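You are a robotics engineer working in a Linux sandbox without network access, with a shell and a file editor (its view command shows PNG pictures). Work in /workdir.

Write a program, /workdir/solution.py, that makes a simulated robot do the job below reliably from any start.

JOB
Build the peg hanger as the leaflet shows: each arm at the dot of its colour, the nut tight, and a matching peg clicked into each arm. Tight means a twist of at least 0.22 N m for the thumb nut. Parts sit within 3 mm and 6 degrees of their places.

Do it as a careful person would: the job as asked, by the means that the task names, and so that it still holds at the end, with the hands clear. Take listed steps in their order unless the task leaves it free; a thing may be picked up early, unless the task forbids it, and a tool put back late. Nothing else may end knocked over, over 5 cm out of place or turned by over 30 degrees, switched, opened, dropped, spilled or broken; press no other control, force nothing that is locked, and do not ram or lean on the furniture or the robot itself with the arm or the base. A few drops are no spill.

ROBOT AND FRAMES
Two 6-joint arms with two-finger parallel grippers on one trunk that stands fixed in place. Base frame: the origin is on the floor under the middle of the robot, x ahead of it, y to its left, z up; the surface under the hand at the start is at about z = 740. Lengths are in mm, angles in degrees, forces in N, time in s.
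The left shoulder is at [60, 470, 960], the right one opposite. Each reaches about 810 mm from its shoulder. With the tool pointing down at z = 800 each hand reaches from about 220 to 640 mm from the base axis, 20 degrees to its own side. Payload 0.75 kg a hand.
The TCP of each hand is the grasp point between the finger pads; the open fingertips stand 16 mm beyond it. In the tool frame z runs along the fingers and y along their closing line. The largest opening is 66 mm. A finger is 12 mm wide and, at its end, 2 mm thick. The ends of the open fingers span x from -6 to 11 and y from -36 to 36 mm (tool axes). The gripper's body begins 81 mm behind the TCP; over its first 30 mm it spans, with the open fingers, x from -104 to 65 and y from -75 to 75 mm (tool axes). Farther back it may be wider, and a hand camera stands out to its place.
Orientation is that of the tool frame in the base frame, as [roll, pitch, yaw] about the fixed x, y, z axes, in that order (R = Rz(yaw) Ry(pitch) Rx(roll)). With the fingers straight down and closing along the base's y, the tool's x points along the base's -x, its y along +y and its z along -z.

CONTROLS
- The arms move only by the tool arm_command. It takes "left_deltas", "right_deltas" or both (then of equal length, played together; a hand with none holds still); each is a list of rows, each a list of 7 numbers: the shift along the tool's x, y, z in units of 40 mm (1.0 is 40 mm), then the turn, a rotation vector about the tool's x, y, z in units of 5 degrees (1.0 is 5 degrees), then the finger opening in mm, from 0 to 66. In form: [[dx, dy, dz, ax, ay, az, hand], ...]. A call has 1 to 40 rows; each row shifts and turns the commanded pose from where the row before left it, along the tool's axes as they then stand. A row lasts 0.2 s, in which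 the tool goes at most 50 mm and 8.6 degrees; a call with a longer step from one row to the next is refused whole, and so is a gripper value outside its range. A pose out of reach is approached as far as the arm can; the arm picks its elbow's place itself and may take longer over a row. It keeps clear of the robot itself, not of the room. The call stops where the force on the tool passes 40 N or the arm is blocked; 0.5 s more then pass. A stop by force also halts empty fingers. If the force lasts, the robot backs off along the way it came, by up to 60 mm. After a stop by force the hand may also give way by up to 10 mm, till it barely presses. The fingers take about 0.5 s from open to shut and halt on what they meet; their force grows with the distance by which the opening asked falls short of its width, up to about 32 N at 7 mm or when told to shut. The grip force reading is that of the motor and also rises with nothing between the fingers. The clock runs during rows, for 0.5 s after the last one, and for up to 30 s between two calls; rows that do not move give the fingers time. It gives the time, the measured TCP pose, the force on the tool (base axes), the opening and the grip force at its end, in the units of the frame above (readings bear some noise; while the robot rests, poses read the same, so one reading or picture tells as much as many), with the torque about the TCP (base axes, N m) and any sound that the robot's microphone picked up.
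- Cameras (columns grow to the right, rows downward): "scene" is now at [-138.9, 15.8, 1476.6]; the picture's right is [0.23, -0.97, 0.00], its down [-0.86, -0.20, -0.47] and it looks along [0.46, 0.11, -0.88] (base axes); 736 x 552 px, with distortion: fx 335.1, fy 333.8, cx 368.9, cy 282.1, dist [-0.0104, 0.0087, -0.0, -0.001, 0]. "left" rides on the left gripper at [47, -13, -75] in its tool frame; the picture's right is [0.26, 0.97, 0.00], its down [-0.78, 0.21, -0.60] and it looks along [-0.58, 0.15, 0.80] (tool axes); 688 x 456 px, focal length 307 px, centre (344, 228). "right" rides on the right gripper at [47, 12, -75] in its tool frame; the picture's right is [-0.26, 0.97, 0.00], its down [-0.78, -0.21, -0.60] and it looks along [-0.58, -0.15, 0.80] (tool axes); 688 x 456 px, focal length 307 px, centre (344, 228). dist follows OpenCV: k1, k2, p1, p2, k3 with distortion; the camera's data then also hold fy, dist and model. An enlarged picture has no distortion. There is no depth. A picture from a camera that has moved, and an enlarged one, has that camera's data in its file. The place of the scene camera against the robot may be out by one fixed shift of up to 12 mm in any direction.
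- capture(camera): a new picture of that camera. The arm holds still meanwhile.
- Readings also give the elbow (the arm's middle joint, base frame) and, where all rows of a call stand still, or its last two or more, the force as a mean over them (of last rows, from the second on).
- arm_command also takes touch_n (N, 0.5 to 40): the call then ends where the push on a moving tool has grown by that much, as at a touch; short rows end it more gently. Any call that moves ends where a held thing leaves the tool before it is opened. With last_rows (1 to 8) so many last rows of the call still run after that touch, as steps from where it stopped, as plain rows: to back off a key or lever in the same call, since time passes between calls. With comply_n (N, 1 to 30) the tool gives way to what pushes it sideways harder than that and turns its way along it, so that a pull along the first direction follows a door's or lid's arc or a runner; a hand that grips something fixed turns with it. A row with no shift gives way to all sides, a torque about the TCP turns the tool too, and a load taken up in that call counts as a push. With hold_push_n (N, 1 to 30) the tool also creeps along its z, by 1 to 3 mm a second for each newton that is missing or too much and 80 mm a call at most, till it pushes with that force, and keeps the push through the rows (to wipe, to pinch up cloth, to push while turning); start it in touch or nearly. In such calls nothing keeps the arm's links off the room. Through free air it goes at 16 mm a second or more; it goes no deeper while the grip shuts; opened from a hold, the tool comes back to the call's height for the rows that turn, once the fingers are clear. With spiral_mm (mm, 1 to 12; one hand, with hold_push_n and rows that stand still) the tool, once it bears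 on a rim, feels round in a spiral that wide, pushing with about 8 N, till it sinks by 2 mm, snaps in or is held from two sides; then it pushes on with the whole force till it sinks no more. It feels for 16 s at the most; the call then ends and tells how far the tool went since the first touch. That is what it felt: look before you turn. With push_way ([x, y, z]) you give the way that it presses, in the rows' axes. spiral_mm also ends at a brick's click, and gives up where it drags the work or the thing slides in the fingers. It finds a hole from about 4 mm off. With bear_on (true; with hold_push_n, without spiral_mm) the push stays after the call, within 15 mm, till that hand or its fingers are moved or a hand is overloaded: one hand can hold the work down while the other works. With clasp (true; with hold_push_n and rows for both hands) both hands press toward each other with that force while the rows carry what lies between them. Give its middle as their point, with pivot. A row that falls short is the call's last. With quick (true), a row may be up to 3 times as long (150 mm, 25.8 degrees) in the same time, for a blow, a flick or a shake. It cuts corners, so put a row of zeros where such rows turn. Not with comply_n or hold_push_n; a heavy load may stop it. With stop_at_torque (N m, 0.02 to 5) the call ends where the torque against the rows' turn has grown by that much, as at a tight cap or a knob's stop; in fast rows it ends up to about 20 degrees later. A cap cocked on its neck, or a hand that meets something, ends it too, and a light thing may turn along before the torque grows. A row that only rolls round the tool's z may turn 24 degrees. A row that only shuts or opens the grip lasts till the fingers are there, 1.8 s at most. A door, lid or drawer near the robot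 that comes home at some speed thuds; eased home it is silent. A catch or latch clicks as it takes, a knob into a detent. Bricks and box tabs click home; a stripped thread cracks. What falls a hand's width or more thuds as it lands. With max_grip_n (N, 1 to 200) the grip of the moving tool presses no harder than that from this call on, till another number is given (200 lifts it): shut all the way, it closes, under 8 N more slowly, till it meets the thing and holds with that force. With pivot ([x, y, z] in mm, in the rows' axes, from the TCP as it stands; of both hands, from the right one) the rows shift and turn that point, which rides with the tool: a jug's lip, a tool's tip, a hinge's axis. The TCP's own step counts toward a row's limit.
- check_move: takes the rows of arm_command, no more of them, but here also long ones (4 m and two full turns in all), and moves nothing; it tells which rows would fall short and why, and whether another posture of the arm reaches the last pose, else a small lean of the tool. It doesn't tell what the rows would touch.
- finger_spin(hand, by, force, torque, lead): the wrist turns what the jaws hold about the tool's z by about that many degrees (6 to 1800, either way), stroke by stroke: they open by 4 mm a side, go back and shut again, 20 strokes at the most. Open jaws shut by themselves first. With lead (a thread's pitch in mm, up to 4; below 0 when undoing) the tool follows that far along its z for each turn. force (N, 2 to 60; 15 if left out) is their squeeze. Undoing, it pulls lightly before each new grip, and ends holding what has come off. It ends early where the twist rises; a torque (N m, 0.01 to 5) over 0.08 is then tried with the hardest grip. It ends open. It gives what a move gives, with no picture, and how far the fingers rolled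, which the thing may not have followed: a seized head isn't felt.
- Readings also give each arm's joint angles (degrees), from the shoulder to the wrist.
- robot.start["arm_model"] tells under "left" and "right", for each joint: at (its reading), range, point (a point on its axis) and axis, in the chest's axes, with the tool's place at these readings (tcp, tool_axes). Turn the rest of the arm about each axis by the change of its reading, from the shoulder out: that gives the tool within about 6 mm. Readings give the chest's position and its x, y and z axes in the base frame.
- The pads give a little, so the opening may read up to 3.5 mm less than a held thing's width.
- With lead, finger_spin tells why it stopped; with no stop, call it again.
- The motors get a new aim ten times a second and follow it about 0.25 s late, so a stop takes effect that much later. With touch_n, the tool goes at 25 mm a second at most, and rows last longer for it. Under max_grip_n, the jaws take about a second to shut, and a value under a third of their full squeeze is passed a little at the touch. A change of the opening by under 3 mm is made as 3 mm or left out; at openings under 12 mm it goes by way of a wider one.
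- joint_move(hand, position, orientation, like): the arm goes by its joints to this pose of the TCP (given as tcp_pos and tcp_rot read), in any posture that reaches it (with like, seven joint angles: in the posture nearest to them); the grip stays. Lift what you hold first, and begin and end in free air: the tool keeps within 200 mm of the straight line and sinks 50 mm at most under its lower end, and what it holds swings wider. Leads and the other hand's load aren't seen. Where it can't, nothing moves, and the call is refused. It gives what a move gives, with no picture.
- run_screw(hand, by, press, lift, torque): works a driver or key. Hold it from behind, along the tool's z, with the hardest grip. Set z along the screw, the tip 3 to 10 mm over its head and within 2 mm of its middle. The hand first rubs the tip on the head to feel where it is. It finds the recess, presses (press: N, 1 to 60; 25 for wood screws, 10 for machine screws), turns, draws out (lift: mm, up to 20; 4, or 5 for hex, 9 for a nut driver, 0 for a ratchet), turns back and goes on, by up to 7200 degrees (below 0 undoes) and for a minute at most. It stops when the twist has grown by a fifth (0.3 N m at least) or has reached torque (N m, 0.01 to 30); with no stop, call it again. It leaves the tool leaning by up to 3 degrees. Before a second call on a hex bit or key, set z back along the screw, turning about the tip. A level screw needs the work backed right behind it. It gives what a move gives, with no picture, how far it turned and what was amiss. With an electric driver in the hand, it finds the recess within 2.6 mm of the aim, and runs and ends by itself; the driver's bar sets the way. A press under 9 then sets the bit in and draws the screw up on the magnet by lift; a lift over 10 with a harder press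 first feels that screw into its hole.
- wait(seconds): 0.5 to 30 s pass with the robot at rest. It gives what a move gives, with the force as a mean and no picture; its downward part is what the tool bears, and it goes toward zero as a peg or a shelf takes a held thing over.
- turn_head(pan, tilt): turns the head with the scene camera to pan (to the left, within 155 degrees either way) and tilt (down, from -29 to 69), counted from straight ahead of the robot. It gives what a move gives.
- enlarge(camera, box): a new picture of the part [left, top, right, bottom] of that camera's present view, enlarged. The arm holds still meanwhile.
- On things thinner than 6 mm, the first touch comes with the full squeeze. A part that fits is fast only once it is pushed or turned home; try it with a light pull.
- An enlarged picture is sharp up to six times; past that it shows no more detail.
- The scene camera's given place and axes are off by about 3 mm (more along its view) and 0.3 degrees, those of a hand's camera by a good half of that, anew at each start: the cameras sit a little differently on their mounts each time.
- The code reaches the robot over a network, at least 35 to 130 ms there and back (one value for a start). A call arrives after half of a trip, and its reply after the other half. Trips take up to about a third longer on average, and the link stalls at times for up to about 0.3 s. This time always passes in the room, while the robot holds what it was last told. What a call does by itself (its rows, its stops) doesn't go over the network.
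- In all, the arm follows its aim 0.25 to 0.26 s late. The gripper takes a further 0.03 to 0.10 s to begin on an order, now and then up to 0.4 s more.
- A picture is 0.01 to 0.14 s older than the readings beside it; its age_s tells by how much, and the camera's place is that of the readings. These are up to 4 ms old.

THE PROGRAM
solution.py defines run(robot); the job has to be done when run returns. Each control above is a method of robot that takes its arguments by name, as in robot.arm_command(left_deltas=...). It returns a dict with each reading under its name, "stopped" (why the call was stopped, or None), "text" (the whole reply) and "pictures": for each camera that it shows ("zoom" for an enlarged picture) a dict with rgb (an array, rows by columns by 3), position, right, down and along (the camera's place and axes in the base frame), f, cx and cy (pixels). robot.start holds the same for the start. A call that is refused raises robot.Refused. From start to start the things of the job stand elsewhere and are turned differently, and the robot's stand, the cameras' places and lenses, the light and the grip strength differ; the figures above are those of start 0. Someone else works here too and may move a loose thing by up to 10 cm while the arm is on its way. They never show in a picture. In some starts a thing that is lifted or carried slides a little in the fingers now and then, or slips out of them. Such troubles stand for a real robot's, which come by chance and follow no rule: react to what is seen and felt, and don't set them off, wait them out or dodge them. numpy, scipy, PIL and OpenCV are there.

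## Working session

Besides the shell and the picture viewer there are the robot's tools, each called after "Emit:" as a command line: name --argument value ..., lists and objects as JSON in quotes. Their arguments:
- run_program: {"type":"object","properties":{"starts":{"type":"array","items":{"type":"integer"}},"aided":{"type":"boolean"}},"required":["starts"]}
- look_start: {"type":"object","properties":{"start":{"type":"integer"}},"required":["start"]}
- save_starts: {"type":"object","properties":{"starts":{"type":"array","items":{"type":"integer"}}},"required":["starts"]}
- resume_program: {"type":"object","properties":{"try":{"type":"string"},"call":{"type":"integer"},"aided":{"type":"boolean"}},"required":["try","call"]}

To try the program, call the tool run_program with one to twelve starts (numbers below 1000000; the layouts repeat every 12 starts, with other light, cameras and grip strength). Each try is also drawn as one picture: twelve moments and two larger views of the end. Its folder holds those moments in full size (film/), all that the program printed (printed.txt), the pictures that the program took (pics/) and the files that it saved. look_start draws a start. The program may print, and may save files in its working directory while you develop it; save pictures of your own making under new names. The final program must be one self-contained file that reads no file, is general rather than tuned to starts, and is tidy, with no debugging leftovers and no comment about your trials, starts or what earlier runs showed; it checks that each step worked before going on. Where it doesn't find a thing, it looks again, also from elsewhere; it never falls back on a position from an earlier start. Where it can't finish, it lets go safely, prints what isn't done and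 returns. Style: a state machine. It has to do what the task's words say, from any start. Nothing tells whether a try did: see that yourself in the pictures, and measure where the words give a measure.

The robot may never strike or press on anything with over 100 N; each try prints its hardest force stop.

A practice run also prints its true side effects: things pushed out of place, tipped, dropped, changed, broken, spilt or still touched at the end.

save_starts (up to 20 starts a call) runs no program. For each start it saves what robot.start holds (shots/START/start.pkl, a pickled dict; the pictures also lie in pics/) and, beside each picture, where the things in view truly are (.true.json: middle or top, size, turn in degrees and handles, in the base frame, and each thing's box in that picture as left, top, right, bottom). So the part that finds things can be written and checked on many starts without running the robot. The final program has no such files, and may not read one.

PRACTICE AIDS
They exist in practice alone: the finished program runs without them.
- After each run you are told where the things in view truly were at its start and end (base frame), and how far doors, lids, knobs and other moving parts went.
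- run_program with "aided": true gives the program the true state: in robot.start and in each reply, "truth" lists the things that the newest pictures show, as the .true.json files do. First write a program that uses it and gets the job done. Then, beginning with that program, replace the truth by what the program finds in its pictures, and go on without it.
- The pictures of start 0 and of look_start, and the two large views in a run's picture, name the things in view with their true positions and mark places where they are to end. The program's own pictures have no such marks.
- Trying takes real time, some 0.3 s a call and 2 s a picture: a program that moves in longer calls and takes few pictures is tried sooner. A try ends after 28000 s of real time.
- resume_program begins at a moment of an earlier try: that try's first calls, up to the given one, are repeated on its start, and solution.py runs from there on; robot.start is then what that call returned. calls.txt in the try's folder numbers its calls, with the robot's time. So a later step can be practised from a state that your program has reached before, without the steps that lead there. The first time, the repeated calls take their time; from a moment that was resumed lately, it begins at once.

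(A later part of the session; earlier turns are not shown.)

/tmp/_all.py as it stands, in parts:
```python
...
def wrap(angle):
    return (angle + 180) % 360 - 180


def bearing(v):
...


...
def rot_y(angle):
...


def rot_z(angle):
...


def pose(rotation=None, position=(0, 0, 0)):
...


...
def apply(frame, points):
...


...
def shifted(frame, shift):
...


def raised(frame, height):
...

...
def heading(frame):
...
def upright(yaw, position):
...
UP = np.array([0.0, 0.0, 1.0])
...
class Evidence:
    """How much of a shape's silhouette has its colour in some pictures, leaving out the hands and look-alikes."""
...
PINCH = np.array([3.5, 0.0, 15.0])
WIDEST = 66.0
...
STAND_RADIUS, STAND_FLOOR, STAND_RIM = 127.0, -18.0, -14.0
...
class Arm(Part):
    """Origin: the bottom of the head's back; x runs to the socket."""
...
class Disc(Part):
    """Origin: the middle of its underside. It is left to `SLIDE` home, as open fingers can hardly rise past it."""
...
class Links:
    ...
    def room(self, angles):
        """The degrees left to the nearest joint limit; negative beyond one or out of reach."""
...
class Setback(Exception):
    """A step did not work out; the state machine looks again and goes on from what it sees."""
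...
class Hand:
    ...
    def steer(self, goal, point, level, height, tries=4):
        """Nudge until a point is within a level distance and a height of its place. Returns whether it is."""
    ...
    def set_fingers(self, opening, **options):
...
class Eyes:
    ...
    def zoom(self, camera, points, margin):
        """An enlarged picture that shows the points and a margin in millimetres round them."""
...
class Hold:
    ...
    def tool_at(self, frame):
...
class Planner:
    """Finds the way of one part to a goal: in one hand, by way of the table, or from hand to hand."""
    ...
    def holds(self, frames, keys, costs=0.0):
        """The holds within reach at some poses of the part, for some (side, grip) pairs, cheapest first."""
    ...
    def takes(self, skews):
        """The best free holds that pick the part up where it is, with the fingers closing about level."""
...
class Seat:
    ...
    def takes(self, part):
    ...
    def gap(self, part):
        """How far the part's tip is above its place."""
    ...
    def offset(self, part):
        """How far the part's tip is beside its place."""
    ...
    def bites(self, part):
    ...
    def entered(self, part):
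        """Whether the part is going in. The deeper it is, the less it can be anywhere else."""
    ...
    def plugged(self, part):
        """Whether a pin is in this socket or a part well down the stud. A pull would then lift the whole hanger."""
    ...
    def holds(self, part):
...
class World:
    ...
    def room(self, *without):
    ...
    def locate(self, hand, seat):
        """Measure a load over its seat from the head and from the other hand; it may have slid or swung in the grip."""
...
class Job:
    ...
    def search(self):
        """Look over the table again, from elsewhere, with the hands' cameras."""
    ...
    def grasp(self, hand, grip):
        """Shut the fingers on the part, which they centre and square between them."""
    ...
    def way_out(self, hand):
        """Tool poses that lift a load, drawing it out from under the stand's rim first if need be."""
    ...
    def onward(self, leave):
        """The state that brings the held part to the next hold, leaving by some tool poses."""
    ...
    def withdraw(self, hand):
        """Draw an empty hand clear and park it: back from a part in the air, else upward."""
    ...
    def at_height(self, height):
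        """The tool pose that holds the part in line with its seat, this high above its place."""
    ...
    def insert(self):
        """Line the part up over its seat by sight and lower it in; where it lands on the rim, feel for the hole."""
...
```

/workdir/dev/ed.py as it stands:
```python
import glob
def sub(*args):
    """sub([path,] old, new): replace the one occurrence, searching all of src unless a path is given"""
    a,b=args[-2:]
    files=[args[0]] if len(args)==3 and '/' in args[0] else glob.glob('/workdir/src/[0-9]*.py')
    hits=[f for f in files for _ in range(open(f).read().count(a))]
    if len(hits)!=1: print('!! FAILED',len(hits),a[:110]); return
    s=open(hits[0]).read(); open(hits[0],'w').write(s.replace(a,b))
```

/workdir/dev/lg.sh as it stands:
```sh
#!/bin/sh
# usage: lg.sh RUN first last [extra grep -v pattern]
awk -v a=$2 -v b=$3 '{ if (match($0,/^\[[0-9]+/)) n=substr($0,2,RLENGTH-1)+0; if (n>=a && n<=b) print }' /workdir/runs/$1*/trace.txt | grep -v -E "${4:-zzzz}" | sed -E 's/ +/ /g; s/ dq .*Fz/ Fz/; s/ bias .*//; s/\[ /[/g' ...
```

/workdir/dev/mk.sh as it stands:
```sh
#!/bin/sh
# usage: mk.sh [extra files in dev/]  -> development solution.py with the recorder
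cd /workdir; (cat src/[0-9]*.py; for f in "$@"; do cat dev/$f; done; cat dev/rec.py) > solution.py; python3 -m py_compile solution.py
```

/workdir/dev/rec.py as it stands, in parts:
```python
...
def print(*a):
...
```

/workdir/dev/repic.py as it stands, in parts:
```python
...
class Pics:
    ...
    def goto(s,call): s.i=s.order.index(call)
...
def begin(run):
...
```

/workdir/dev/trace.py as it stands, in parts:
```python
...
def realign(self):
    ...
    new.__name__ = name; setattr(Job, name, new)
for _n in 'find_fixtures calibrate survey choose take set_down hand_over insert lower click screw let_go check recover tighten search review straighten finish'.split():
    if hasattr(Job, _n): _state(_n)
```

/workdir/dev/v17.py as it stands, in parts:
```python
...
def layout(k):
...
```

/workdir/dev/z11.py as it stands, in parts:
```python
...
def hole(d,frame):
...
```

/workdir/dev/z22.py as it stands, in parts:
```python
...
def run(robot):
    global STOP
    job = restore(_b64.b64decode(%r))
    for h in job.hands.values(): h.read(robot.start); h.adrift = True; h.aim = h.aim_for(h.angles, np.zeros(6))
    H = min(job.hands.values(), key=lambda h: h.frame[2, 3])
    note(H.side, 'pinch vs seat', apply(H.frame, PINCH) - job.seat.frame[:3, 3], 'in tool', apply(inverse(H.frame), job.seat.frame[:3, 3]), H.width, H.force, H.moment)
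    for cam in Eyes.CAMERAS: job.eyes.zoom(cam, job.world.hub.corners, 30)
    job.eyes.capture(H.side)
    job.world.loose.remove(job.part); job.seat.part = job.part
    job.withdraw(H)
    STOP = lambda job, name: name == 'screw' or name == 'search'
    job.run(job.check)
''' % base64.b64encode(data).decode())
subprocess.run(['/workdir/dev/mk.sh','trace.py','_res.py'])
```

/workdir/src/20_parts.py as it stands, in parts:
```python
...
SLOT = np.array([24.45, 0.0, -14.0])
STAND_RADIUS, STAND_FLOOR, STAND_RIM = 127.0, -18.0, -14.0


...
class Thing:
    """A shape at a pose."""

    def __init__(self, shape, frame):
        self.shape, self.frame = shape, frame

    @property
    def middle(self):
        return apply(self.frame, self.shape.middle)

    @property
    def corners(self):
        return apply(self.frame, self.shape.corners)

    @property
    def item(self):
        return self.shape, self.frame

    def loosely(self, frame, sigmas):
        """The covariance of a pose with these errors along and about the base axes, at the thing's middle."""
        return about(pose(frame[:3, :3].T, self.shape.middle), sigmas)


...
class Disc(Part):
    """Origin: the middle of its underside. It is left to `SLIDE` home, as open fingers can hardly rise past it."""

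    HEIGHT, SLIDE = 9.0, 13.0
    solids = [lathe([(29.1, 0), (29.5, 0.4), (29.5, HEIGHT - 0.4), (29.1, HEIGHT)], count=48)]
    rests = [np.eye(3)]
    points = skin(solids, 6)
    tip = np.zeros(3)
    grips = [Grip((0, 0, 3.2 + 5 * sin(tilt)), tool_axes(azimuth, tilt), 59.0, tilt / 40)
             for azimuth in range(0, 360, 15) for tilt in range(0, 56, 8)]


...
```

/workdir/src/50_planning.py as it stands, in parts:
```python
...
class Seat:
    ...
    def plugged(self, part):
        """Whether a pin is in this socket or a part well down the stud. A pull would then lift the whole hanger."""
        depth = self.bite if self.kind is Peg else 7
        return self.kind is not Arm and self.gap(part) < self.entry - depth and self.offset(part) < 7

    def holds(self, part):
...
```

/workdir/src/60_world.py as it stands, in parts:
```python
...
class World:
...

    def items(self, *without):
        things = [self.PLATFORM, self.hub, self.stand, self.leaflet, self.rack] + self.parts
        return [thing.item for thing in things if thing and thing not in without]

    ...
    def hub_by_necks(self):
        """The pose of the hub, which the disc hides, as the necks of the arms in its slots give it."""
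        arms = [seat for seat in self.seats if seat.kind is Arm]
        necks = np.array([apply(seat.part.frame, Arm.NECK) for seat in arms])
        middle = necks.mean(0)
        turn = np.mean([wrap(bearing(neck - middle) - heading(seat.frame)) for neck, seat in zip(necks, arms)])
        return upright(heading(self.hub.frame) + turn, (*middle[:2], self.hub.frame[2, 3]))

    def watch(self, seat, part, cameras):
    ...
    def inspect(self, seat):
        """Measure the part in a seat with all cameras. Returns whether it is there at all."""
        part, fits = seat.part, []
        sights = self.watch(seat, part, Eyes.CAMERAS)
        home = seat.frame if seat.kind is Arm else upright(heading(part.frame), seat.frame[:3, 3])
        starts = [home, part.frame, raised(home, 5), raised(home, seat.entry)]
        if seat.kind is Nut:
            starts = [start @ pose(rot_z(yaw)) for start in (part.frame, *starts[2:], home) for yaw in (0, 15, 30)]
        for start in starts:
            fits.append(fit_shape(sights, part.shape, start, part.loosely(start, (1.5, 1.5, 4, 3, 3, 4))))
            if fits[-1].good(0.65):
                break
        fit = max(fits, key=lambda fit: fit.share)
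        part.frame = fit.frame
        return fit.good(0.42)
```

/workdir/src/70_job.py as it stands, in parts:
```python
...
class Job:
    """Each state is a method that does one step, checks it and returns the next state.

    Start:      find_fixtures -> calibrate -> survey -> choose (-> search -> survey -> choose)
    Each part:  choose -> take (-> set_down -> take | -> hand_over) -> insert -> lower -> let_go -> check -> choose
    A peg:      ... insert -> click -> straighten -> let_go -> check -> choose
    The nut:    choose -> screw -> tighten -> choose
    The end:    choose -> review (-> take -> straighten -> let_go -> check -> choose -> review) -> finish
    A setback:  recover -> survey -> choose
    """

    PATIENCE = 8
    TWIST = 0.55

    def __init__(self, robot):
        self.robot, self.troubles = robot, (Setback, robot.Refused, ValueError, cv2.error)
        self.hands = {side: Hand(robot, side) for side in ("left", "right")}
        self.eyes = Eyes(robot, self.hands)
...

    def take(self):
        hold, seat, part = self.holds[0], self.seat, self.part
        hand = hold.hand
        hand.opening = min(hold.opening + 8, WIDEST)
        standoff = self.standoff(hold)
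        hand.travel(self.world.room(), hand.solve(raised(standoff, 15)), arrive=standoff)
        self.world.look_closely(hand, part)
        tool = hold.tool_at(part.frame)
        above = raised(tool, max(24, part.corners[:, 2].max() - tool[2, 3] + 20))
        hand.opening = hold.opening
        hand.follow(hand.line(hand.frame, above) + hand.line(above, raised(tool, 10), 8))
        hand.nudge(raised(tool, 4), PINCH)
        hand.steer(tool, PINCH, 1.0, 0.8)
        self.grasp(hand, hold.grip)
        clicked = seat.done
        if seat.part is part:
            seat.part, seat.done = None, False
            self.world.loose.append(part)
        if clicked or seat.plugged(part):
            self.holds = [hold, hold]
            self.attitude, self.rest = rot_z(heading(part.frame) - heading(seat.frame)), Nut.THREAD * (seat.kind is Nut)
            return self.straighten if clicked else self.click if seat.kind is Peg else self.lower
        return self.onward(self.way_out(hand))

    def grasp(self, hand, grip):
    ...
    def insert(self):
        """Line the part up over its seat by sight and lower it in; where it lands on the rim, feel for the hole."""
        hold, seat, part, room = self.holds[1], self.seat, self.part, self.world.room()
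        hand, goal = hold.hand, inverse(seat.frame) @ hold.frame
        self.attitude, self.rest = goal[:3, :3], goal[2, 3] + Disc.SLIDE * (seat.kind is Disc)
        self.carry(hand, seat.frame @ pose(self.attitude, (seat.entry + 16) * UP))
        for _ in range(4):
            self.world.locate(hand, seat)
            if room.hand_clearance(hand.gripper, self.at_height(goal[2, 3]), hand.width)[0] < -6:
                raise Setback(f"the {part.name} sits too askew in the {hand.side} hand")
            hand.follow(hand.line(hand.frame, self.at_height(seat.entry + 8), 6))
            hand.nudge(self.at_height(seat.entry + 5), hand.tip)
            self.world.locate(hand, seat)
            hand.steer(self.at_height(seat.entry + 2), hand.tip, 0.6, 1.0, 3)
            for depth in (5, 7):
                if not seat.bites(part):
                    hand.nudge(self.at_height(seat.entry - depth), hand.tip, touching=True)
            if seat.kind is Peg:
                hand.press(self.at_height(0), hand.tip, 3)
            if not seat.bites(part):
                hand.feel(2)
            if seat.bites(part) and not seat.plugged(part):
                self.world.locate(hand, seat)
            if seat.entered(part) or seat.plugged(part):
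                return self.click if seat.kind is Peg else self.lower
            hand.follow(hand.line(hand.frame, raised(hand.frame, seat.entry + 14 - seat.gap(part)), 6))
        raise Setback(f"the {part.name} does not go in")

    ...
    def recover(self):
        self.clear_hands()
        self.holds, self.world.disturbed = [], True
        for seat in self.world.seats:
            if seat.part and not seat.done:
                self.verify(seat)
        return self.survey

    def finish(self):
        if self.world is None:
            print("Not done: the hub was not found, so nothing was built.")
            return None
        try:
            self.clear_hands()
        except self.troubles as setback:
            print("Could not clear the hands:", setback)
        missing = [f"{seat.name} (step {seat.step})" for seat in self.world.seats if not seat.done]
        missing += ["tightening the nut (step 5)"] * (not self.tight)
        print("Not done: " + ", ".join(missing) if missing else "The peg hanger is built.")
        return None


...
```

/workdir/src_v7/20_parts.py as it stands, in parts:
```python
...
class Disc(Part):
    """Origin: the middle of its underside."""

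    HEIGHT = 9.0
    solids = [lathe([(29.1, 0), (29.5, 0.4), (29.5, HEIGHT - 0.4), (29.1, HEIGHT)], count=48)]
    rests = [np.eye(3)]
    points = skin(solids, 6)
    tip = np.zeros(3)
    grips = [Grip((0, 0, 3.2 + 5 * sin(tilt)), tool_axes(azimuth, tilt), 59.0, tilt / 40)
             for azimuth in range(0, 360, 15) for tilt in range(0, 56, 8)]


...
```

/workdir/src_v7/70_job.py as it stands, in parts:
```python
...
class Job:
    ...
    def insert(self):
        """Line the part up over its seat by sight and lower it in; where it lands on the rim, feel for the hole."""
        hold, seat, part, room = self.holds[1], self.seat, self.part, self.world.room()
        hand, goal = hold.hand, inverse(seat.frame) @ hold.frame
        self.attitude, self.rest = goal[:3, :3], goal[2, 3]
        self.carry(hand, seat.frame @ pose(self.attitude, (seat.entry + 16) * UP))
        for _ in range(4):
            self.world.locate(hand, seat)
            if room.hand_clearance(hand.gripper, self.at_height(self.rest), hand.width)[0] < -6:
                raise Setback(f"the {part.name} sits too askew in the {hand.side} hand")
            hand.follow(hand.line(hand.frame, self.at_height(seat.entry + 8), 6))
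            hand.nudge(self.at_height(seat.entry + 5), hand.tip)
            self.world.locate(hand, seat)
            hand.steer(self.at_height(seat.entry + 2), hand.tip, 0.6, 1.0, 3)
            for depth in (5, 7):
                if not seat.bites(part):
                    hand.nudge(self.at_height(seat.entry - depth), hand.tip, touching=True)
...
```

```bash
cd /workdir && cat > /tmp/e3.py <<'EOF'
import sys; sys.path.insert(0,'/workdir/dev')
from ed import sub
sub('''        self.attitude, self.rest = goal[:3, :3], goal[2, 3] + Disc.SLIDE * (seat.kind is Disc)
''','''        self.attitude, self.rest = goal[:3, :3], goal[2, 3]
''')
sub('''self.at_height(goal[2, 3]), hand.width)[0] < -6:''','''self.at_height(self.rest), hand.width)[0] < -6:''')
sub('''    """Origin: the middle of its underside. It is left to `SLIDE` home, as open fingers can hardly rise past it."""

    HEIGHT, SLIDE = 9.0, 13.0
''','''    """Origin: the middle of its underside."""

    HEIGHT = 9.0
''')
sub('''        """Whether a pin is in this socket or a part well down the stud. A pull would then lift the whole hanger."""
        depth = self.bite if self.kind is Peg else 7
        return self.kind is not Arm and self.gap(part) < self.entry - depth and self.offset(part) < 7
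''','''        """Whether a pin is in this socket or a part on the stud. It binds there: a pull would lift the hanger."""
        return self.kind is not Arm and self.bites(part) and self.offset(part) < 7
''')
sub('''            if seat.bites(part) and not seat.plugged(part):
                self.world.locate(hand, seat)
            if seat.entered(part) or seat.plugged(part):
                return self.click if seat.kind is Peg else self.lower
''','''            surely_in = seat.plugged(part) and (seat.kind is Peg or seat.gap(part) < seat.entry - 7)
            if seat.bites(part) and not surely_in:
                self.world.locate(hand, seat)
            if seat.entered(part) or seat.plugged(part):
                return {Peg: self.click, Disc: self.let_go}.get(seat.kind, self.lower)
''')
sub('''        """Line the part up over its seat by sight and lower it in; where it lands on the rim, feel for the hole."""
''','''        """Line the part up over its seat by sight and start it in; where it lands on the rim, feel for the hole.

        The disc slides down the stud alone: held, it could bind and lever the hub.
        """
''')
sub('''        starts = [home, part.frame, raised(home, 5), raised(home, seat.entry)]
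''','''        starts = [home, part.frame, *(raised(home, gap) for gap in (5, seat.entry / 2, seat.entry))]
''')
# reaching for a part, shared by take and reseat
sub('''    def take(self):
        hold, seat, part = self.holds[0], self.seat, self.part
        hand = hold.hand
        hand.opening = min(hold.opening + 8, WIDEST)
''','''    def reach(self, hold, part):
        """Bring the open fingers round a part, by sight."""
        hand = hold.hand
        hand.opening = min(hold.opening + 8, WIDEST)
''')
sub('''        hand.steer(tool, PINCH, 1.0, 0.8)
        self.grasp(hand, hold.grip)
''','''        hand.steer(tool, PINCH, 1.0, 0.8)

    def take(self):
        hold, seat, part = self.holds[0], self.seat, self.part
        self.reach(hold, part)
        self.grasp(hold.hand, hold.grip)
''')
sub('''        return self.onward(self.way_out(hand))
''','''        return self.onward(self.way_out(hold.hand))
''')
sub('''        self.holds, self.world.disturbed = [], True
        for seat in self.world.seats:
''','''        self.holds, self.world.disturbed = [], True
        if self.world.dislodged():
            return self.reseat
        for seat in self.world.seats:
''')
sub('''    def finish(self):
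''','''    def reseat(self):
        """Turn the hanger back by the end of an arm, with the fingers loose round it, until it drops onto its pins."""
        world = self.world
        forks = [(hold, seat) for seat in world.arms
                 for hold in Planner(self.hands, world.room(seat.part), seat.part).takes(Planner.SKEWS[:1]).values()
                 if hold.grip.point[0] > 60 and abs(hold.grip.frame[1, 1]) > 0.99]
        if not forks:
            raise Setback("the hanger is off its pins and out of reach")
        hold, seat = min(forks, key=lambda fork: fork[0].cost)
        hand, across = hold.hand, seat.frame[:3, 1]
        self.reach(hold, seat.part)
        hand.set_fingers(hold.grip.width + 2)
        back = (hold.tool_at(seat.frame) - hand.frame)[:3, 3] @ across
        for tool in [shifted(hand.frame, (back + beyond * np.sign(back)) * across) for beyond in (0, 3, 6, -1)]:
            hand.steer(tool, PINCH, 1.0, 1.5, 2)
        hand.set_fingers(hold.opening)
        self.withdraw(hand)
        for seat in world.arms:
            seat.part.frame = seat.frame
        if world.dislodged():
            raise Setback("the hanger is off its pins")
        world.realign()
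        return self.recover

    def finish(self):
''')
sub('''    def items(self, *without):
''','''    @property
    def arms(self):
        return [seat for seat in self.seats if seat.kind is Arm]

    def items(self, *without):
''')
sub('''        arms = [seat for seat in self.seats if seat.kind is Arm]
        necks = np.array([apply(seat.part.frame, Arm.NECK) for seat in arms])
        middle = necks.mean(0)
        turn = np.mean([wrap(bearing(neck - middle) - heading(seat.frame)) for neck, seat in zip(necks, arms)])
        return upright(heading(self.hub.frame) + turn, (*middle[:2], self.hub.frame[2, 3]))
''','''        necks = np.array([apply(seat.part.frame, Arm.NECK) for seat in self.arms])
        middle = necks.mean(0)
        turn = np.mean([wrap(bearing(neck - middle) - heading(seat.frame)) for neck, seat in zip(necks, self.arms)])
        return upright(heading(self.hub.frame) + turn, (*middle[:2], self.hub.frame[2, 3]))

    def dislodged(self):
        """Whether the hub has come off the stand's pins and rests on top of them. The arms are then placed anew."""
        if not all(seat.done for seat in self.arms):
            return False
        view = self.eyes.zoom("scene", self.stand.corners, 0)
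        evidence = [Evidence([(view, [])], seat.part.shape) for seat in self.arms]

        def support(frames):
            return sum(each(frame) for each, frame in zip(evidence, frames))

        hubs = [raised(self.hub.frame, STAND_PINS) @ pose(rot_z(yaw)) for yaw in range(-22, 23, 2)]
        frames = max(([hub @ seat.local @ pose(rot_y(droop)) for seat in self.arms] for hub in hubs for droop in (0, 8)),
                     key=support)
        if support(frames) < 1.3 * support([seat.part.frame for seat in self.arms]):
            return False
        for seat, frame in zip(self.arms, frames):
            seat.part.frame = frame
        return True
''')
sub('''STAND_RADIUS, STAND_FLOOR, STAND_RIM = 127.0, -18.0, -14.0
''','''STAND_RADIUS, STAND_FLOOR, STAND_RIM, STAND_PINS = 127.0, -18.0, -14.0, 14.0
''')
sub('''    A setback:  recover -> survey -> choose
''','''    A setback:  recover (-> reseat -> recover) -> survey -> choose
''')
sub('''    A peg:      ... insert -> click -> straighten -> let_go -> check -> choose
''','''    The disc:   ... insert -> let_go -> check -> choose
    A peg:      ... insert -> click -> straighten -> let_go -> check -> choose
''')
EOF
python3 /tmp/e3.py; cd dev; sed -i 's/search review straighten finish/search review straighten reseat finish/' trace.py; cat > z24.py <<'EOF'
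"""dislodged() on saved pictures"""
from repic import *
import time
def scores(w,view):
    ev=[Evidence([(view,[])],s.part.shape) for s in w.arms]
    sup=lambda fr:sum(e(f) for e,f in zip(ev,fr))
    out=[(sup([raised(w.hub.frame,14)@pose(rot_z(yaw))@s.local@pose(rot_y(d)) for s in w.arms]),yaw,d) for yaw in range(-22,23,2) for d in (0,8)]
    return max(out),sup([s.part.frame for s in w.arms])
for run,cs in (('039_start43',(327,361,404,448)),('039_start48',(538,539,579,580)),('039_start59',(351,352,353,354))):
    R,job=begin(run); w=job.world
    for s in w.arms:
        s.part=next(p for p in w.loose if s.takes(p)); w.loose.remove(s.part); s.part.frame=s.frame; s.done=True
    for c in cs:
        if c not in R.order: continue
        R.goto(c)
        try: v=job.eyes.zoom('scene',w.stand.corners,0)
        except AssertionError: continue
        t=time.time(); (b,yaw,d),n=scores(w,v); print(run,c,round(b),yaw,d,round(n),round(b/n,2),round(time.time()-t,2))
EOF
python3 z24.py
```

```text
039_start43 327 1421 0 8 1723 0.82 0.08
039_start43 361 1261 -6 8 -273 -4.63 0.08
039_start43 404 1334 -6 8 -215 -6.21 0.08
039_start43 448 1082 -8 8 -300 -3.61 0.08
039_start48 538 1004 0 8 1096 0.92 0.08
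039_start48 539 953 0 8 1012 0.94 0.08
039_start48 579 994 -2 8 1063 0.93 0.08
039_start48 580 956 -2 8 1038 0.92 0.08
039_start59 353 1159 0 8 1302 0.89 0.09
```

```bash
cd /workdir && cat > /tmp/e4.py <<'EOF'
import sys; sys.path.insert(0,'/workdir/dev')
from ed import sub
sub('''        hubs = [raised(self.hub.frame, STAND_PINS) @ pose(rot_z(yaw)) for yaw in range(-22, 23, 2)]
        frames = max(([hub @ seat.local @ pose(rot_y(droop)) for seat in self.arms] for hub in hubs for droop in (0, 8)),
                     key=support)
        if support(frames) < 1.3 * support([seat.part.frame for seat in self.arms]):
            return False
''','''        def layout(yaw, lift=0, droop=0):
            return [self.hub.frame @ upright(yaw, lift * UP) @ seat.local @ pose(rot_y(droop)) for seat in self.arms]

        frames = max((layout(yaw, STAND_PINS, droop) for yaw in range(-22, 23) for droop in (0, 8)), key=support)
        if support(frames) <= 1.3 * max(0, *(support(layout(yaw)) for yaw in (-2, 0, 2))):
            return False
''')
EOF
python3 /tmp/e4.py; cd dev; sed -i "s/STOP = lambda job, name: name == 'screw' or name == 'search'/STOP = lambda job, name: name == 'search' or job.setbacks > 3 or (name == 'take' and job.seat.kind is Nut)/" z22.py; python3 z22.py; cd ..; awk 'length>120' src/*.py
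```

```text
[('dark disc', array([521.,   1., 838.])), ('teal nut', array([ 418., -310.,  749.])), ('blue peg', array([ 481., -315.,  786.])), ('red peg', array([ 490., -268.,  786.])), ('yellow peg', array([ 500., -222.,  786.])), ('green peg', array([ 508., -173.,  786.])), ('yellow peg', array([ 536., -327.,  786.])), ('green peg', array([ 545., -279.,  786.])), ('blue peg', array([ 554., -232.,  786.])), ('red peg', array([ 562., -184.,  786.]))]
```

Emit:
resume_program --try "039_start43" --call 358

```text
start 43: the program ran to its end; ended at 501 s after 39 calls; force stops 0; side effects: none; picture: runs/042_start43/film.png
truly, at the start (base frame, mm): hanger arm middle [578.0, 228.0, 749.0], turned 180.0 degrees; hanger arm middle [394.0, 164.0, 749.0], turned -5.0 degrees; hanger arm middle [401.0, 406.0, 749.0], turned -138.0 degrees; hanger arm middle [623.0, 284.0, 749.0], turned 13.0 degrees; hanger arm middle [442.0, 283.0, 749.0], turned 3.0 degrees; hanger arm middle [587.0, 420.0, 749.0], turned -40.0 degrees; hanger arm middle [723.0, 195.0, 749.0], turned -5.0 degrees; hanger arm middle [443.0, 245.0, 749.0], turned -1.0 degrees; clamping disc middle [295.0, -51.0, 744.0], turned 170.0 degrees; swivel peg middle [489.0, -268.0, 785.0], turned -101.0 degrees; swivel peg middle [535.0, -327.0, 785.0], turned -101.0 degrees; swivel peg middle [508.0, -174.0, 785.0], turned -101.0 degrees; swivel peg middle [554.0, -232.0, 785.0], turned -101.0 degrees; swivel peg middle [563.0, -185.0, 785.0], turned -101.0 degrees; swivel peg middle [499.0, -221.0, 785.0], turned -101.0 degrees; swivel peg middle [544.0, -279.0, 785.0], turned -101.0 degrees
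truly, at the end (base frame, mm): hanger arm middle [519.0, 75.0, 828.0], turned 89.0 degrees; hanger arm middle [467.0, 53.0, 828.0], turned 134.0 degrees; hanger arm middle [594.0, 0.0, 828.0], turned 0.0 degrees; hanger arm middle [467.0, -53.0, 828.0], turned -136.0 degrees; hanger arm middle [520.0, -75.0, 828.0], turned -90.0 degrees; hanger arm middle [573.0, -52.0, 828.0], turned -45.0 degrees; hanger arm middle [445.0, 0.0, 828.0], turned 179.0 degrees; hanger arm middle [572.0, 53.0, 828.0], turned 44.0 degrees; clamping disc middle [519.0, 0.0, 837.0], turned -179.0 degrees; swivel peg middle [489.0, -268.0, 785.0], turned -101.0 degrees; swivel peg middle [535.0, -327.0, 785.0], turned -101.0 degrees; swivel peg middle [508.0, -174.0, 785.0], turned -101.0 degrees; swivel peg middle [554.0, -232.0, 785.0], turned -101.0 degrees; swivel peg middle [563.0, -185.0, 785.0], turned -101.0 degrees; swivel peg middle [499.0, -221.0, 785.0], turned -101.0 degrees; swivel peg middle [544.0, -279.0, 785.0], turned -101.0 degrees
Setback: the dark disc is not home
real time 94
```

```bash
cd /workdir && sh dev/lg.sh 042_start43 8 99
```

```text
[8 474s 25r] == check
[9 474s 26r] fit s hub 40 0.0 0 [0. 0. 0. 0. 0. 0.]
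[10 474s 26r] fit l hub 40 0.0 0 [0. 0. 0. 0. 0. 0.]
[11 474s 27r] fit r hub 40 0.0 0 [0. 0. 0. 0. 0. 0.]
[11 474s 27r] fit s+l+r dark 192 0.1 52 [-2.26 -0.21 1.51 4.14 -0.22 1.04]
[11 474s 28r] fit s+l+r dark 192 0.1 52 [-2.26 -0.21 1.51 4.14 -0.22 1.04]
[11 474s 28r] fit s+l+r dark 192 0.28 128 [-0.93 -2.14 3.47 -3.36 2.61 -0.05]
[11 474s 28r] fit s+l+r dark 192 0.75 331 [2.73 0.44 -0.73 0.62 -0.85 0.63]
[11 474s 28r] inspected True dark disc gap 13.27 off 2.76 turn [0.62 -0.85 0.63]
Setback: the dark disc is not home
[11 474s 28r] == recover
[12 474s 30r] == reseat
[13 479s 36r] follow 11 [0.11 -0.31 0.94 -0.06 -0.04 0.08]
[14 479s 36r] fit l yellow 128 0.93 158 [-0.02 -0.62 -0.34 -0.47 -0.16 0.68]
[15 481s 39r] follow 4 [-0.39 0.58 2.26 0.06 -0.12 -0.23]
[16 481s 40r] nudge [-1.23 0.53 -1.85 0.24 0.36 0. ] Fz 3.2 
[17 482s 41r] nudge [0.02 -0.03 -1.53 0.14 0.13 0.01] Fz 2.9 
[18 483s 42r] nudge [0.13 0.05 -1.8 0.14 0.12 0.01] Fz 3.0 
[19 484s 44r] nudge [0.24 0.26 -0.09 0.09 0.45 -0.07] Fz -0.3 
[20 485s 45r] fingers 12.0 12.2 [0.21 0.02 0.12 0.05 -0.02 -0.09] -0.01
[21 486s 48r] nudge [1.11 -0.05 1.48 0.13 -0.23 0.11] Fz 0.4 
[22 487s 49r] nudge [0.31 -1.17 1.24 -0.01 -0.07 0.08] Fz 0.0 
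[23 488s 53r] nudge [-0.43 -1.41 0.76 0.04 0.03 -0.28] Fz -0.7 
[24 488s 58r] nudge [0.2 -0.07 -0.39 0.18 0.2 -0.06] Fz 0.9 
[25 489s 60r] nudge [1.09 1.73 -0.67 0.28 0.37 0.1 ] Fz 1.1 
[26 490s 66r] nudge [-0.44 0.55 -0.75 0.41 0.39 0.13] Fz 0.0 
[27 491s 71r] nudge [-1.98 -0.98 -0.17 0.5 0.38 -0.08] Fz -1.3 
[28 492s 77r] nudge [0.62 -0.17 0.27 0.09 0.39 -0.28] Fz 1.8 
[29 493s 80r] fingers 22.0 22.0 [0.32 -0.13 0.1 -0.13 0. 0.29] 0.01
[30 496s 85r] follow 14 [-0.48 -0.94 -3.79 0.47 0.73 -0.18]
[33 497s 90r] realigned [1.39 0.25 0.82 1.27 0.75 0.89 0.97 0.83] sway [1.68 2.29 2.02 3.3 2.58 2.07 1.2 1.54] hub [519.8 1.22] 1.05
[33 497s 90r] == recover
[35 497s 95r] fit s hub 40 0.0 0 [0. 0. 0. 0. 0. 0.]
[36 497s 96r] fit l hub 40 0.0 0 [0. 0. 0. 0. 0. 0.]
[37 497s 97r] fit r hub 40 0.0 0 [0. 0. 0. 0. 0. 0.]
[37 497s 97r] fit s+l+r dark 192 0.53 190 [-0.06 0.15 -0.35 0.25 -0.39 0.34]
[37 497s 97r] fit s+l+r dark 192 0.14 71 [-3.45 -1.81 -4.2 -2.41 0.74 -4.11]
[37 497s 97r] fit s+l+r dark 192 0.38 171 [-0.59 -0.92 -3.52 3.34 3.44 -1.44]
[37 497s 97r] fit s+l+r dark 192 0.14 64 [-1.38 -1.34 -4.58 -3.09 -1.12 1.18]
[37 497s 97r] fit s+l+r dark 192 0.11 50 [1.51 0.27 -0.79 0.18 0.45 -1.61]
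[37 497s 97r] inspected True dark disc gap -0.35 off 0.16 turn [0.25 -0.39 0.01]
[37 497s 97r] == survey
[39 497s 100r] == choose
[39 497s 100r] == take teal nut 1 R(1,9 az57 t38 b121) R(1,9 az46 t38 b55)
real time 94
```

```bash
cd /workdir && for k in "dark disc" "teal nut" " arm " " peg "; do echo "== $k"; for f in runs/03[1-6]*/trace.txt; do awk -v k="$k" '/ fit s\+l\+r/{for(i=1;i<=NF;i++) if($i=="s+l+r"){s=$(i+3); if(s>b)b=s}} /inspected/{ if(index($0,k)) printf "%s\n", b; b=0} /==/{b=0}' $f; done | sort -n | head -14 | tr '\n' ' '; echo; done; echo locate; for k in dark teal; do for f in runs/03[1-6]*/trace.txt; do awk -v k=$k '/ fit (s|l|r)(\+[lr])? /{for(i=1;i<=NF;i++) if($i=="fit" && $(i+2)==k){s=$(i+4); if(s>b)b=s; n=$(i+5)}} /located/{ if(b) print b"/"n; b=0} /==/{b=0}' $f; done | sort -n | head -16 | tr '\n' ' '; echo; done
```

```text
== dark disc
0.5 0.52 0.52 0.53 0.54 0.55 0.55 0.55 0.55 0.57 0.59 0.62 0.62 0.65 
== teal nut
0.54 0.66 0.68 0.68 0.69 0.69 0.71 0.71 0.73 0.74 0.76 0.76 0.78 0.79 
==  arm 
0.67 0.68 0.68 0.69 0.69 0.7 0.71 0.71 0.72 0.72 0.72 0.72 0.73 0.73 
==  peg 
0 0.6 0.61 0.67 0.67 0.68 0.7 0.71 0.72 0.72 0.73 0.73 0.73 0.74 
locate
0.35/40 0.4/41 0.45/62 0.47/44 0.48/42 0.48/47 0.49/58 0.51/45 0.53/50 0.55/35 0.56/55 0.56/56 0.56/69 0.57/20 0.57/68 0.59/49 
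0.56/37 0.62/20 0.62/40 0.63/48 0.65/43 0.66/36 0.67/42 0.68/36 0.68/54 0.69/36 0.7/37 0.71/46 0.72/72 0.73/44 0.73/45 0.73/45 
```

```bash
cd /workdir && sed -n 1,66p src/10_vision.py; sed -n 178,266p src/10_vision.py
```

```text
# ---------------------------------------------------------------- pictures

# The lowest and highest hue of each colour, and its least saturation.
HUES = {"red": (-18, 15, 0.33), "yellow": (39, 72, 0.245), "green": (82, 162, 0.26),
        "teal": (166, 198, 0.33), "blue": (202, 242, 0.32)}


def ramp(value, low, high):
    return np.clip((value - low) / (high - low), 0, 1)


def colour_map(rgb, colour):
    """How surely each pixel has the named colour, from 0 to 1."""
    hsv = cv2.cvtColor(rgb, cv2.COLOR_RGB2HSV)
    hue, saturation, value = hsv[..., 0], hsv[..., 1], hsv[..., 2]
    if colour == "dark":
        return ramp(value / np.percentile(value[::4, ::4], 65), 0.7, 0.56) * ramp(saturation, 0.4, 0.3)
    low, high, least = HUES[colour]
    off_centre = np.abs(wrap(hue - (low + high) / 2)) - (high - low) / 2
    if colour == "yellow":
        least = np.interp(hue, (low, 60), (0.53, least))
    return ramp(off_centre, 3, -3) * ramp(saturation, least - 0.05, least + 0.05) * ramp(saturation * value, 10, 18)


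class View:
    """A picture with its pinhole camera; `frame` is the camera's pose, which may be off by `doubt` millimetres."""

    def __init__(self, picture):
        self.rgb = cv2.GaussianBlur(picture["rgb"].astype(np.float32), (0, 0), 0.7)
        self.height, self.width = self.rgb.shape[:2]
        self.focal = np.array([picture["f"], picture.get("fy", picture["f"])], float)
        self.centre = np.array([picture["cx"], picture["cy"]], float) - 0.5
        axes = np.column_stack([picture["right"], picture["down"], picture["along"]])
        self.frame = pose(Rotation.from_matrix(axes).as_matrix(), picture["position"])
        self.maps, self.doubt = {}, 0.0

    def map(self, colour):
        if colour not in self.maps:
            self.maps[colour] = colour_map(self.rgb, colour).astype(np.float32)
        return self.maps[colour]

    def pixels(self, points):
        local = apply(inverse(self.frame), points)
        return self.centre + self.focal * local[..., :2] / np.maximum(local[..., 2:], 1)

    def rays(self, pixels):
        flat = (np.asarray(pixels, float) - self.centre) / self.focal
        return np.concatenate([flat, np.ones_like(flat[..., :1])], -1) @ self.frame[:3, :3].T

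    def on_plane(self, pixels, height):
        rays = self.rays(pixels)
        return self.eye + rays * (height - self.eye[2]) / np.minimum(rays[..., 2:], -1e-3)

    def inside(self, pixels, border=3):
        return np.all((pixels > border) & (pixels < np.array([self.width, self.height]) - 1 - border), -1)

    def scale(self, point):
        """Pixels per millimetre at a point."""
        return self.focal[0] / max((point - self.eye) @ self.frame[:3, 2], 20)

    @property
    def eye(self):
        return self.frame[:3, 3]




def covered(view, points, blockers, depth=1.0):
    """Which base-frame points lie behind (with a large depth: or in front of) one of the (shape, pose) pairs."""
    hidden = np.zeros(len(points), bool)
    for shape, frame in blockers:
        into = inverse(frame)
        hidden |= shape.hides(apply(into, view.eye), apply(into, points), depth)
    return hidden


# ---------------------------------------------------------------- fitting a shape to a picture

def find_edges(view, pixels, normals, colour, reach):
    """Search along each normal for the edge; returns its offset in pixels and whether there was one."""
    half = 4
    steps = np.arange(-reach - half, reach + half + 1)
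    track = pixels[:, None] + normals[:, None] * steps[None, :, None]
    rgb = sample(view.rgb, track)
    middle = np.arange(half, len(steps) - half)
    if colour in HUES:
        value = sample(view.map(colour), track)
        strength = sum(value[:, middle - k] - value[:, middle + k] for k in (1, 2, 3)) / 3
    else:
        grey = np.log(rgb.sum(-1) + 40)
        brighter = sum(grey[:, middle + k] - grey[:, middle - k] for k in (1, 2))
        strength = np.minimum(1.8 * brighter if colour == "dark" else 2.5 * np.abs(brighter), 1.5)
    best = np.argmax(strength * (1 - 0.4 * np.abs(steps[middle]) / reach), 1)
    rows = np.arange(len(pixels))
    found = strength[rows, best] > (0.55 if colour else 0.3)
    at = middle[best]
    for _ in range(2):
        window = rgb[rows[:, None], at[:, None] + np.arange(-3, 4)]
        contrast = window[:, 0] - window[:, -1]
        share = ((window - window[:, -1:]) * contrast[:, None]).sum(-1)
        share /= np.maximum((contrast ** 2).sum(-1), 1)[:, None]
        offset = steps[at] - 3.5 + np.clip(share, -0.2, 1.2).sum(1)
        at = np.clip(np.round(offset - steps[0]).astype(int), 3, len(steps) - 4)
    return offset, found & view.inside(pixels + normals * offset[:, None])


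def visible_outlines(view, shape, frame, blockers):
    """The outlines that the picture should show: points, their pixels, pixel normals and lengths, and the colour."""
    for points, tangents, outward, colour in shape.outlines(apply(inverse(frame), view.eye)):
        placed = apply(frame, points)
        pixels = view.pixels(placed)
        keep = view.inside(pixels, 5) & ((placed - view.eye) @ view.frame[:3, 2] > 10)
        alike = [item for item in blockers if colour and item[0].colour == colour]
        keep &= ~covered(view, placed, blockers) & ~covered(view, apply(frame, points + 1.5 * outward), alike, 1e9)
        if keep.any():
            points, pixels = points[keep], pixels[keep]
            along = view.pixels(apply(frame, points + 0.1 * tangents[keep])) - pixels
            normals = unit(np.column_stack([along[:, 1], -along[:, 0]]))
            outer = view.pixels(apply(frame, points + 0.1 * outward[keep])) - pixels
            normals *= np.sign((normals * outer).sum(1))[:, None]
            yield points, pixels, normals, np.linalg.norm(along, axis=1), colour


class Matches:
    """The points of a shape's outlines for which a picture shows an edge within `reach` millimetres."""

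    def __init__(self, view, blockers, shape, frame, reach):
        self.view, self.scale = view, view.scale(apply(frame, shape.middle))
        self.noise = 0.35 + (0.05 + view.doubt / 3) * self.scale
        self.reach = int(np.clip((reach + view.doubt) * self.scale, 3, 45))
        rows, self.expected = [np.zeros((0, 8))], 0.0
        for points, pixels, normals, lengths, colour in visible_outlines(view, shape, frame, blockers):
            offsets, found = find_edges(view, pixels, normals, colour, self.reach)
            targets = pixels + normals * offsets[:, None]
            rows.append(np.column_stack([points, targets, normals, lengths / self.scale])[found])
            self.expected += lengths.sum() / self.scale
        self.points, self.targets, self.normals, lengths = np.split(np.vstack(rows), [3, 5, 7], axis=1)
        self.lengths = lengths[:, 0]

    def misses(self, frame):
        return ((self.view.pixels(apply(frame, self.points)) - self.targets) * self.normals).sum(1)

    def equations(self, frame, narrowing):
        """The normal equations for a step of the pose; far edges count less as `narrowing` goes from 0 to 1."""
        miss, width = self.misses(frame), max(self.reach / 2 / 4 ** narrowing, self.noise)
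        slopes = np.column_stack([(self.misses(frame @ untwist(step)) - miss) * 100 for step in np.eye(6) * 0.01])
        independent = min(len(miss), 30) * self.lengths / self.lengths.sum()
        weights = independent / self.noise ** 2 / (1 + (miss / (1.5 * width)) ** 2) ** 2
        return slopes.T @ (slopes * weights[:, None]), slopes.T @ (weights * miss)

    def agreeing(self, frame):
        return self.lengths[np.abs(self.misses(frame)) < 2 * self.noise + 0.1 * self.scale]
```

```bash
cd /workdir && for k in dark teal; do for f in runs/03[1-6]*/trace.txt; do awk -v k=$k '/ fit (s|l|r)(\+[lr])? /{for(i=1;i<=NF;i++) if($i=="fit" && $(i+2)==k){s=$(i+4); if(s>b){b=s; n=$(i+5)}}} /located|Setback.*(slipped)/{ if(b) print n"/"b($0~/Setback/?"!":""); b=0} /==/{b=0}' $f; done | sort -n | head -16 | tr '\n' ' '; echo; done; cat runs/03[1-9]*/printed.txt | grep Setback | sed -E 's/(red|green|blue|yellow) //; s/(left|right) //' | cut -c1-70 | sort | uniq -c | sort -rn; ls -d runs/03[1-9]* | wc -l
```

```text
     32 Setback: dropped on purpose
     23 Setback: the arm is not where it was
     10 Setback: the peg is not where it was
      9 Setback: the hand missed the arm
      8 Setback: the hand has no clear way
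      5 Setback: the hand cannot reach that far
      4 Setback: the dark disc is not home
      4 Setback: the arm sits too askew in the hand
      2 Setback: the peg has slipped in the hand
      2 Setback: the hand missed the peg
      2 Setback: the dark disc is not where it was
      2 Setback: the dark disc has slipped in the hand
      1 Setback: the teal nut has slipped in the hand
      1 Setback: the peg sits too askew in the hand
      1 Setback: the peg is not home
      1 Setback: the hand was stopped in row 8 (right hand): the held thing le
      1 Setback: the hand was stopped in row 6 (left hand): the held thing lef
      1 Setback: the hand was stopped in row 1 (left hand): the force on the t
      1 Setback: the dark disc sits too askew in the hand
40awk: cmd. line:1: error: attempt to use non-function `b' in function call
awk: cmd. line:1: error: attempt to use non-function `b' in function call
awk: cmd. line:1: error: attempt to use non-function `b' in function call
awk: cmd. line:1: error: attempt to use non-function `b' in function call
awk: cmd. line:1: error: attempt to use non-function `b' in function call
awk: cmd. line:1: error: attempt to use non-function `b' in function call
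awk: cmd. line:1: error: attempt to use non-function `b' in function call
awk: cmd. line:1: error: attempt to use non-function `b' in function call
awk: cmd. line:1: error: attempt to use non-function `b' in function call
awk: cmd. line:1: error: attempt to use non-function `b' in function call
awk: cmd. line:1: error: attempt to use non-function `b' in function call
awk: cmd. line:1: error: attempt to use non-function `b' in function call
awk: cmd. line:1: error: attempt to use non-function `b' in function call
awk: cmd. line:1: error: attempt to use non-function `b' in function call
awk: cmd. line:1: error: attempt to use non-function `b' in function call
awk: cmd. line:1: error: attempt to use non-function `b' in function call
awk: cmd. line:1: error: attempt to use non-function `b' in function call
awk: cmd. line:1: error: attempt to use non-function `b' in function call
awk: cmd. line:1: error: attempt to use non-function `b' in function call
awk: cmd. line:1: error: attempt to use non-function `b' in function call
awk: cmd. line:1: error: attempt to use non-function `b' in function call
awk: cmd. line:1: error: attempt to use non-function `b' in function call
awk: cmd. line:1: error: attempt to use non-function `b' in function call
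awk: cmd. line:1: error: attempt to use non-function `b' in function call
awk: cmd. line:1: error: attempt to use non-function `b' in function call
awk: cmd. line:1: error: attempt to use non-function `b' in function call
awk: cmd. line:1: error: attempt to use non-function `b' in function call
awk: cmd. line:1: error: attempt to use non-function `b' in function call
awk: cmd. line:1: error: attempt to use non-function `b' in function call
awk: cmd. line:1: error: attempt to use non-function `b' in function call
awk: cmd. line:1: error: attempt to use non-function `b' in function call
awk: cmd. line:1: error: attempt to use non-function `b' in function call
awk: cmd. line:1: error: attempt to use non-function `b' in function call
awk: cmd. line:1: error: attempt to use non-function `b' in function call
awk: cmd. line:1: error: attempt to use non-function `b' in function call
awk: cmd. line:1: error: attempt to use non-function `b' in function call
awk: cmd. line:1: error: attempt to use non-function `b' in function call
awk: cmd. line:1: error: attempt to use non-function `b' in function call
awk: cmd. line:1: error: attempt to use non-function `b' in function call
awk: cmd. line:1: error: attempt to use non-function `b' in function call
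awk: cmd. line:1: error: attempt to use non-function `b' in function call
awk: cmd. line:1: error: attempt to use non-function `b' in function call
awk: cmd. line:1: error: attempt to use non-function `b' in function call
awk: cmd. line:1: error: attempt to use non-function `b' in function call
awk: cmd. line:1: error: attempt to use non-function `b' in function call
awk: cmd. line:1: error: attempt to use non-function `b' in function call
awk: cmd. line:1: error: attempt to use non-function `b' in function call
awk: cmd. line:1: error: attempt to use non-function `b' in function call
awk: cmd. line:1: error: attempt to use non-function `b' in function call
awk: cmd. line:1: error: attempt to use non-function `b' in function call
awk: cmd. line:1: error: attempt to use non-function `b' in function call
awk: cmd. line:1: error: attempt to use non-function `b' in function call
awk: cmd. line:1: error: attempt to use non-function `b' in function call
awk: cmd. line:1: error: attempt to use non-function `b' in function call
awk: cmd. line:1: error: attempt to use non-function `b' in function call
awk: cmd. line:1: error: attempt to use non-function `b' in function call
```

```bash
cd /workdir && python3 - <<'EOF'
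import glob,re
for k in ('dark','teal'):
    out=[]
    for f in sorted(glob.glob('runs/03[1-6]*/trace.txt')):
        best=None; st=''
        for l in open(f):
            m=re.search(r' fit (\S+) %s \d+ (\S+) (\d+)'%k,l)
            if m and '+' in m.group(1) or m and st=='insert':
                v=(int(m.group(3)),float(m.group(2)),m.group(1))
                if best is None or v[1]>best[1]: best=v
            if ' fit ' in l and not m and ' teal ' not in l and k=='dark' and 'hub' not in l: pass
            if '==' in l: st=l.split('==')[1].split()[0]; best=None
            if ('located' in l or 'slipped' in l) and best: out.append((*best,'!' if 'slipped' in l else '',f[5:16])); best=None
    print(k,sorted(out)[:14])
EOF
grep -l "dark disc has slipped\|no clear way\|cannot reach" runs/03[1-9]*/printed.txt; grep -B12 "dark disc has slipped" runs/03*/trace.txt | cut -c1-190
```

```text
dark [(17, 0.89, 's', '', '036_start33'), (17, 0.94, 's', '', '036_start33'), (21, 0.8, 's', '', '036_start33'), (21, 0.8, 's', '', '036_start33'), (22, 0.35, 's', '', '036_start31'), (24, 0.73, 's', '', '036_start33'), (24, 0.89, 's', '', '036_start33'), (25, 0.74, 's', '', '036_start33'), (28, 0.35, 's+l', '!', '032_start47'), (28, 0.4, 's', '', '036_start31'), (31, 0.77, 's', '', '036_start33'), (35, 0.56, 's', '', '036_start36'), (35, 0.69, 's', '', '036_start35'), (36, 0.65, 's', '', '035_start30')]
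teal [(32, 0.62, 's+r', '', '035_start29'), (36, 0.66, 's+l', '', '035_start27'), (36, 0.68, 's+l', '', '036_start33'), (36, 0.69, 's+l', '', '036_start33'), (37, 0.7, 's+l', '', '036_start33'), (40, 0.62, 's+l', '', '036_start33'), (42, 0.67, 's+r', '', '035_start29'), (42, 0.78, 's+l', '', '035_start27'), (43, 0.65, 's+l', '', '036_start31'), (44, 0.73, 's+l', '', '036_start33'), (45, 0.56, 's+l', '', '035_start30'), (45, 0.73, 's+l', '', '036_start33'), (45, 0.73, 's+r', '', '035_start29'), (46, 0.71, 's+l', '', '036_start31')]
runs/031_start32/printed.txt
runs/032_start44/printed.txt
runs/032_start47/printed.txt
runs/034_start10/printed.txt
runs/037_start58/printed.txt
runs/038_start42/printed.txt
runs/032_start44/trace.txt-[468 533s 2002r]    nudge [-0.92  1.03 -3.43  0.17  0.08  0.01] dq [ 0.14  0.04  0.25 -0.33 -0.61  0.7 ] way [ 1  1  1 -1 -1  1] bias [ 0.01  0.12 -0.49  0.16  0.2
runs/032_start44/trace.txt-[469 534s 2004r]    nudge [-1.38 -0.14 -2.3   0.2   0.11 -0.08] dq [ 0.11  0.08 -0.39  0.    0.36 -0.  ] way [ 1  1 -1  1  1 -1] bias [-0.1   0.05 -0.7   0.28  0.2
runs/032_start44/trace.txt-[470 535s 2005r]    nudge [ 0.06  0.78 -0.81 -0.15  0.37  0.32] dq [-0.24  0.05 -0.39  0.41  0.32  0.08] way [-1  1 -1  1  1 -1] bias [ 0.03 -0.01 -0.7  -0.02  0.1
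runs/032_start44/trace.txt-[471 536s 2008r]    nudge! [ 1.47 -2.06  7.19 -0.36 -0.57 -0.2 ] dq [ 0.18  0.04  0.06 -0.3  -0.96 -0.29] way [ 1  1 -1 -1 -1 -1] bias [ 0.03 -0.01 -0.7  -0.02  0.
runs/032_start44/trace.txt-[472 536s 2009r]    nudge! [ 1.57 -0.32  5.15  0.16 -0.34 -0.29] dq [-0.08  0.36 -0.09 -0.16  0.23 -0.17] way [-1  1 -1 -1  1  1] bias [ 0.03 -0.01 -0.7  -0.02  0.
runs/032_start44/trace.txt-[473 541s 2026r]    feel [ 0.28 -0.28 -6.77 -0.4  -0.35  0.07] it sank and bears again, or is held from two sides; the comm 
runs/032_start44/trace.txt-[474 541s 2027r]    fit s hub 40 1.0 57 [ 0.2  -0.33  0.    0.   -0.    0.08]
runs/032_start44/trace.txt-[475 541s 2029r]    fit r hub 40 0.88 76 [ 0.9  -0.26 -0.28 -0.    0.1  -0.03]
runs/032_start44/trace.txt-[475 541s 2029r]    fit s+r dark 192 0.16 35 [ 3.75 -1.05 -2.67 -7.89 -3.27 -0.21]
runs/032_start44/trace.txt-[475 541s 2029r]    fit s+r dark 192 0.27 37 [ 0.11  0.16  0.42 -1.37 -1.71  0.1 ]
runs/032_start44/trace.txt-[475 541s 2029r]    fit s+r dark 192 0.22 34 [-1.52  0.41  2.09  4.32  4.46 -0.05]
runs/032_start44/trace.txt-[475 541s 2029r]    fit s+r dark 192 0.34 52 [ 3.32  0.26 -0.34 -3.03 -4.73  0.06]
runs/032_start44/trace.txt:Setback: the dark disc has slipped in the left hand
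--
runs/032_start47/trace.txt-[362 449s 1647r]    nudge [-0.46 -0.39 -4.37  0.19  0.23  0.17] dq [-0.23 -0.    1.23  0.38 -1.4  -0.14] way [-1  1  1  1 -1 -1] bias [ 0.01  0.02 -0.6  -0.13  0.5
runs/032_start47/trace.txt-[363 450s 1651r]    nudge [-1.33 -0.15 -1.41 -0.42  0.11  0.13] dq [ 0.24  0.04 -0.71 -0.39  1.09 -0.07] way [ 1  1 -1 -1  1  1] bias [-0.11 -0.02 -0.69  0.01  0.2
runs/032_start47/trace.txt-[364 451s 1654r]    nudge [ 0.53  1.23  2.23  0.38 -0.13 -0.34] dq [-0.05  0.02 -0.51  0.   -0.11  0.6 ] way [-1  1 -1  1 -1  1] bias [-0.17 -0.02 -0.35  0.13  0.2
runs/032_start47/trace.txt-[365 452s 1656r]    nudge! [ 1.18  1.26  5.49  0.2  -0.12  0.  ] dq [-0.08  0.38 -0.04  0.11 -0.34 -0.42] way [-1  1 -1  1 -1 -1] bias [-0.17 -0.02 -0.35  0.13  0.
runs/032_start47/trace.txt-[366 453s 1661r]    nudge! [ 0.82 -0.2   4.82 -0.34  0.08 -0.12] dq [ 0.02  0.23 -0.12 -0.21  0.45  0.01] way [ 1  1 -1 -1  1  1] bias [-0.17 -0.02 -0.35  0.13  0.
runs/032_start47/trace.txt-[367 474s 1864r]    feel [ -0.25   1.56 -27.1    0.26  -0.21  -1.96]  
runs/032_start47/trace.txt-[368 474s 1866r]    fit s hub 40 0.0 0 [0. 0. 0. 0. 0. 0.]
runs/032_start47/trace.txt-[369 474s 1870r]    fit l hub 40 0.0 0 [0. 0. 0. 0. 0. 0.]
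runs/032_start47/trace.txt-[369 474s 1870r]    fit s+l dark 192 0.35 28 [-0.   -0.29  0.22 -0.25 -1.35 -0.13]
runs/032_start47/trace.txt-[369 474s 1870r]    fit s+l dark 192 0.3 20 [-0.64 -0.38 -0.06 -1.95  3.24 -0.21]
runs/032_start47/trace.txt-[369 474s 1870r]    fit s+l dark 192 0.3 23 [ 0.34  0.3   0.47  1.17 -6.61 -0.07]
runs/032_start47/trace.txt-[369 474s 1870r]    fit s+l dark 192 0.35 28 [-0.   -0.29  0.22 -0.25 -1.35 -0.13]
runs/032_start47/trace.txt:Setback: the dark disc has slipped in the right hand
```

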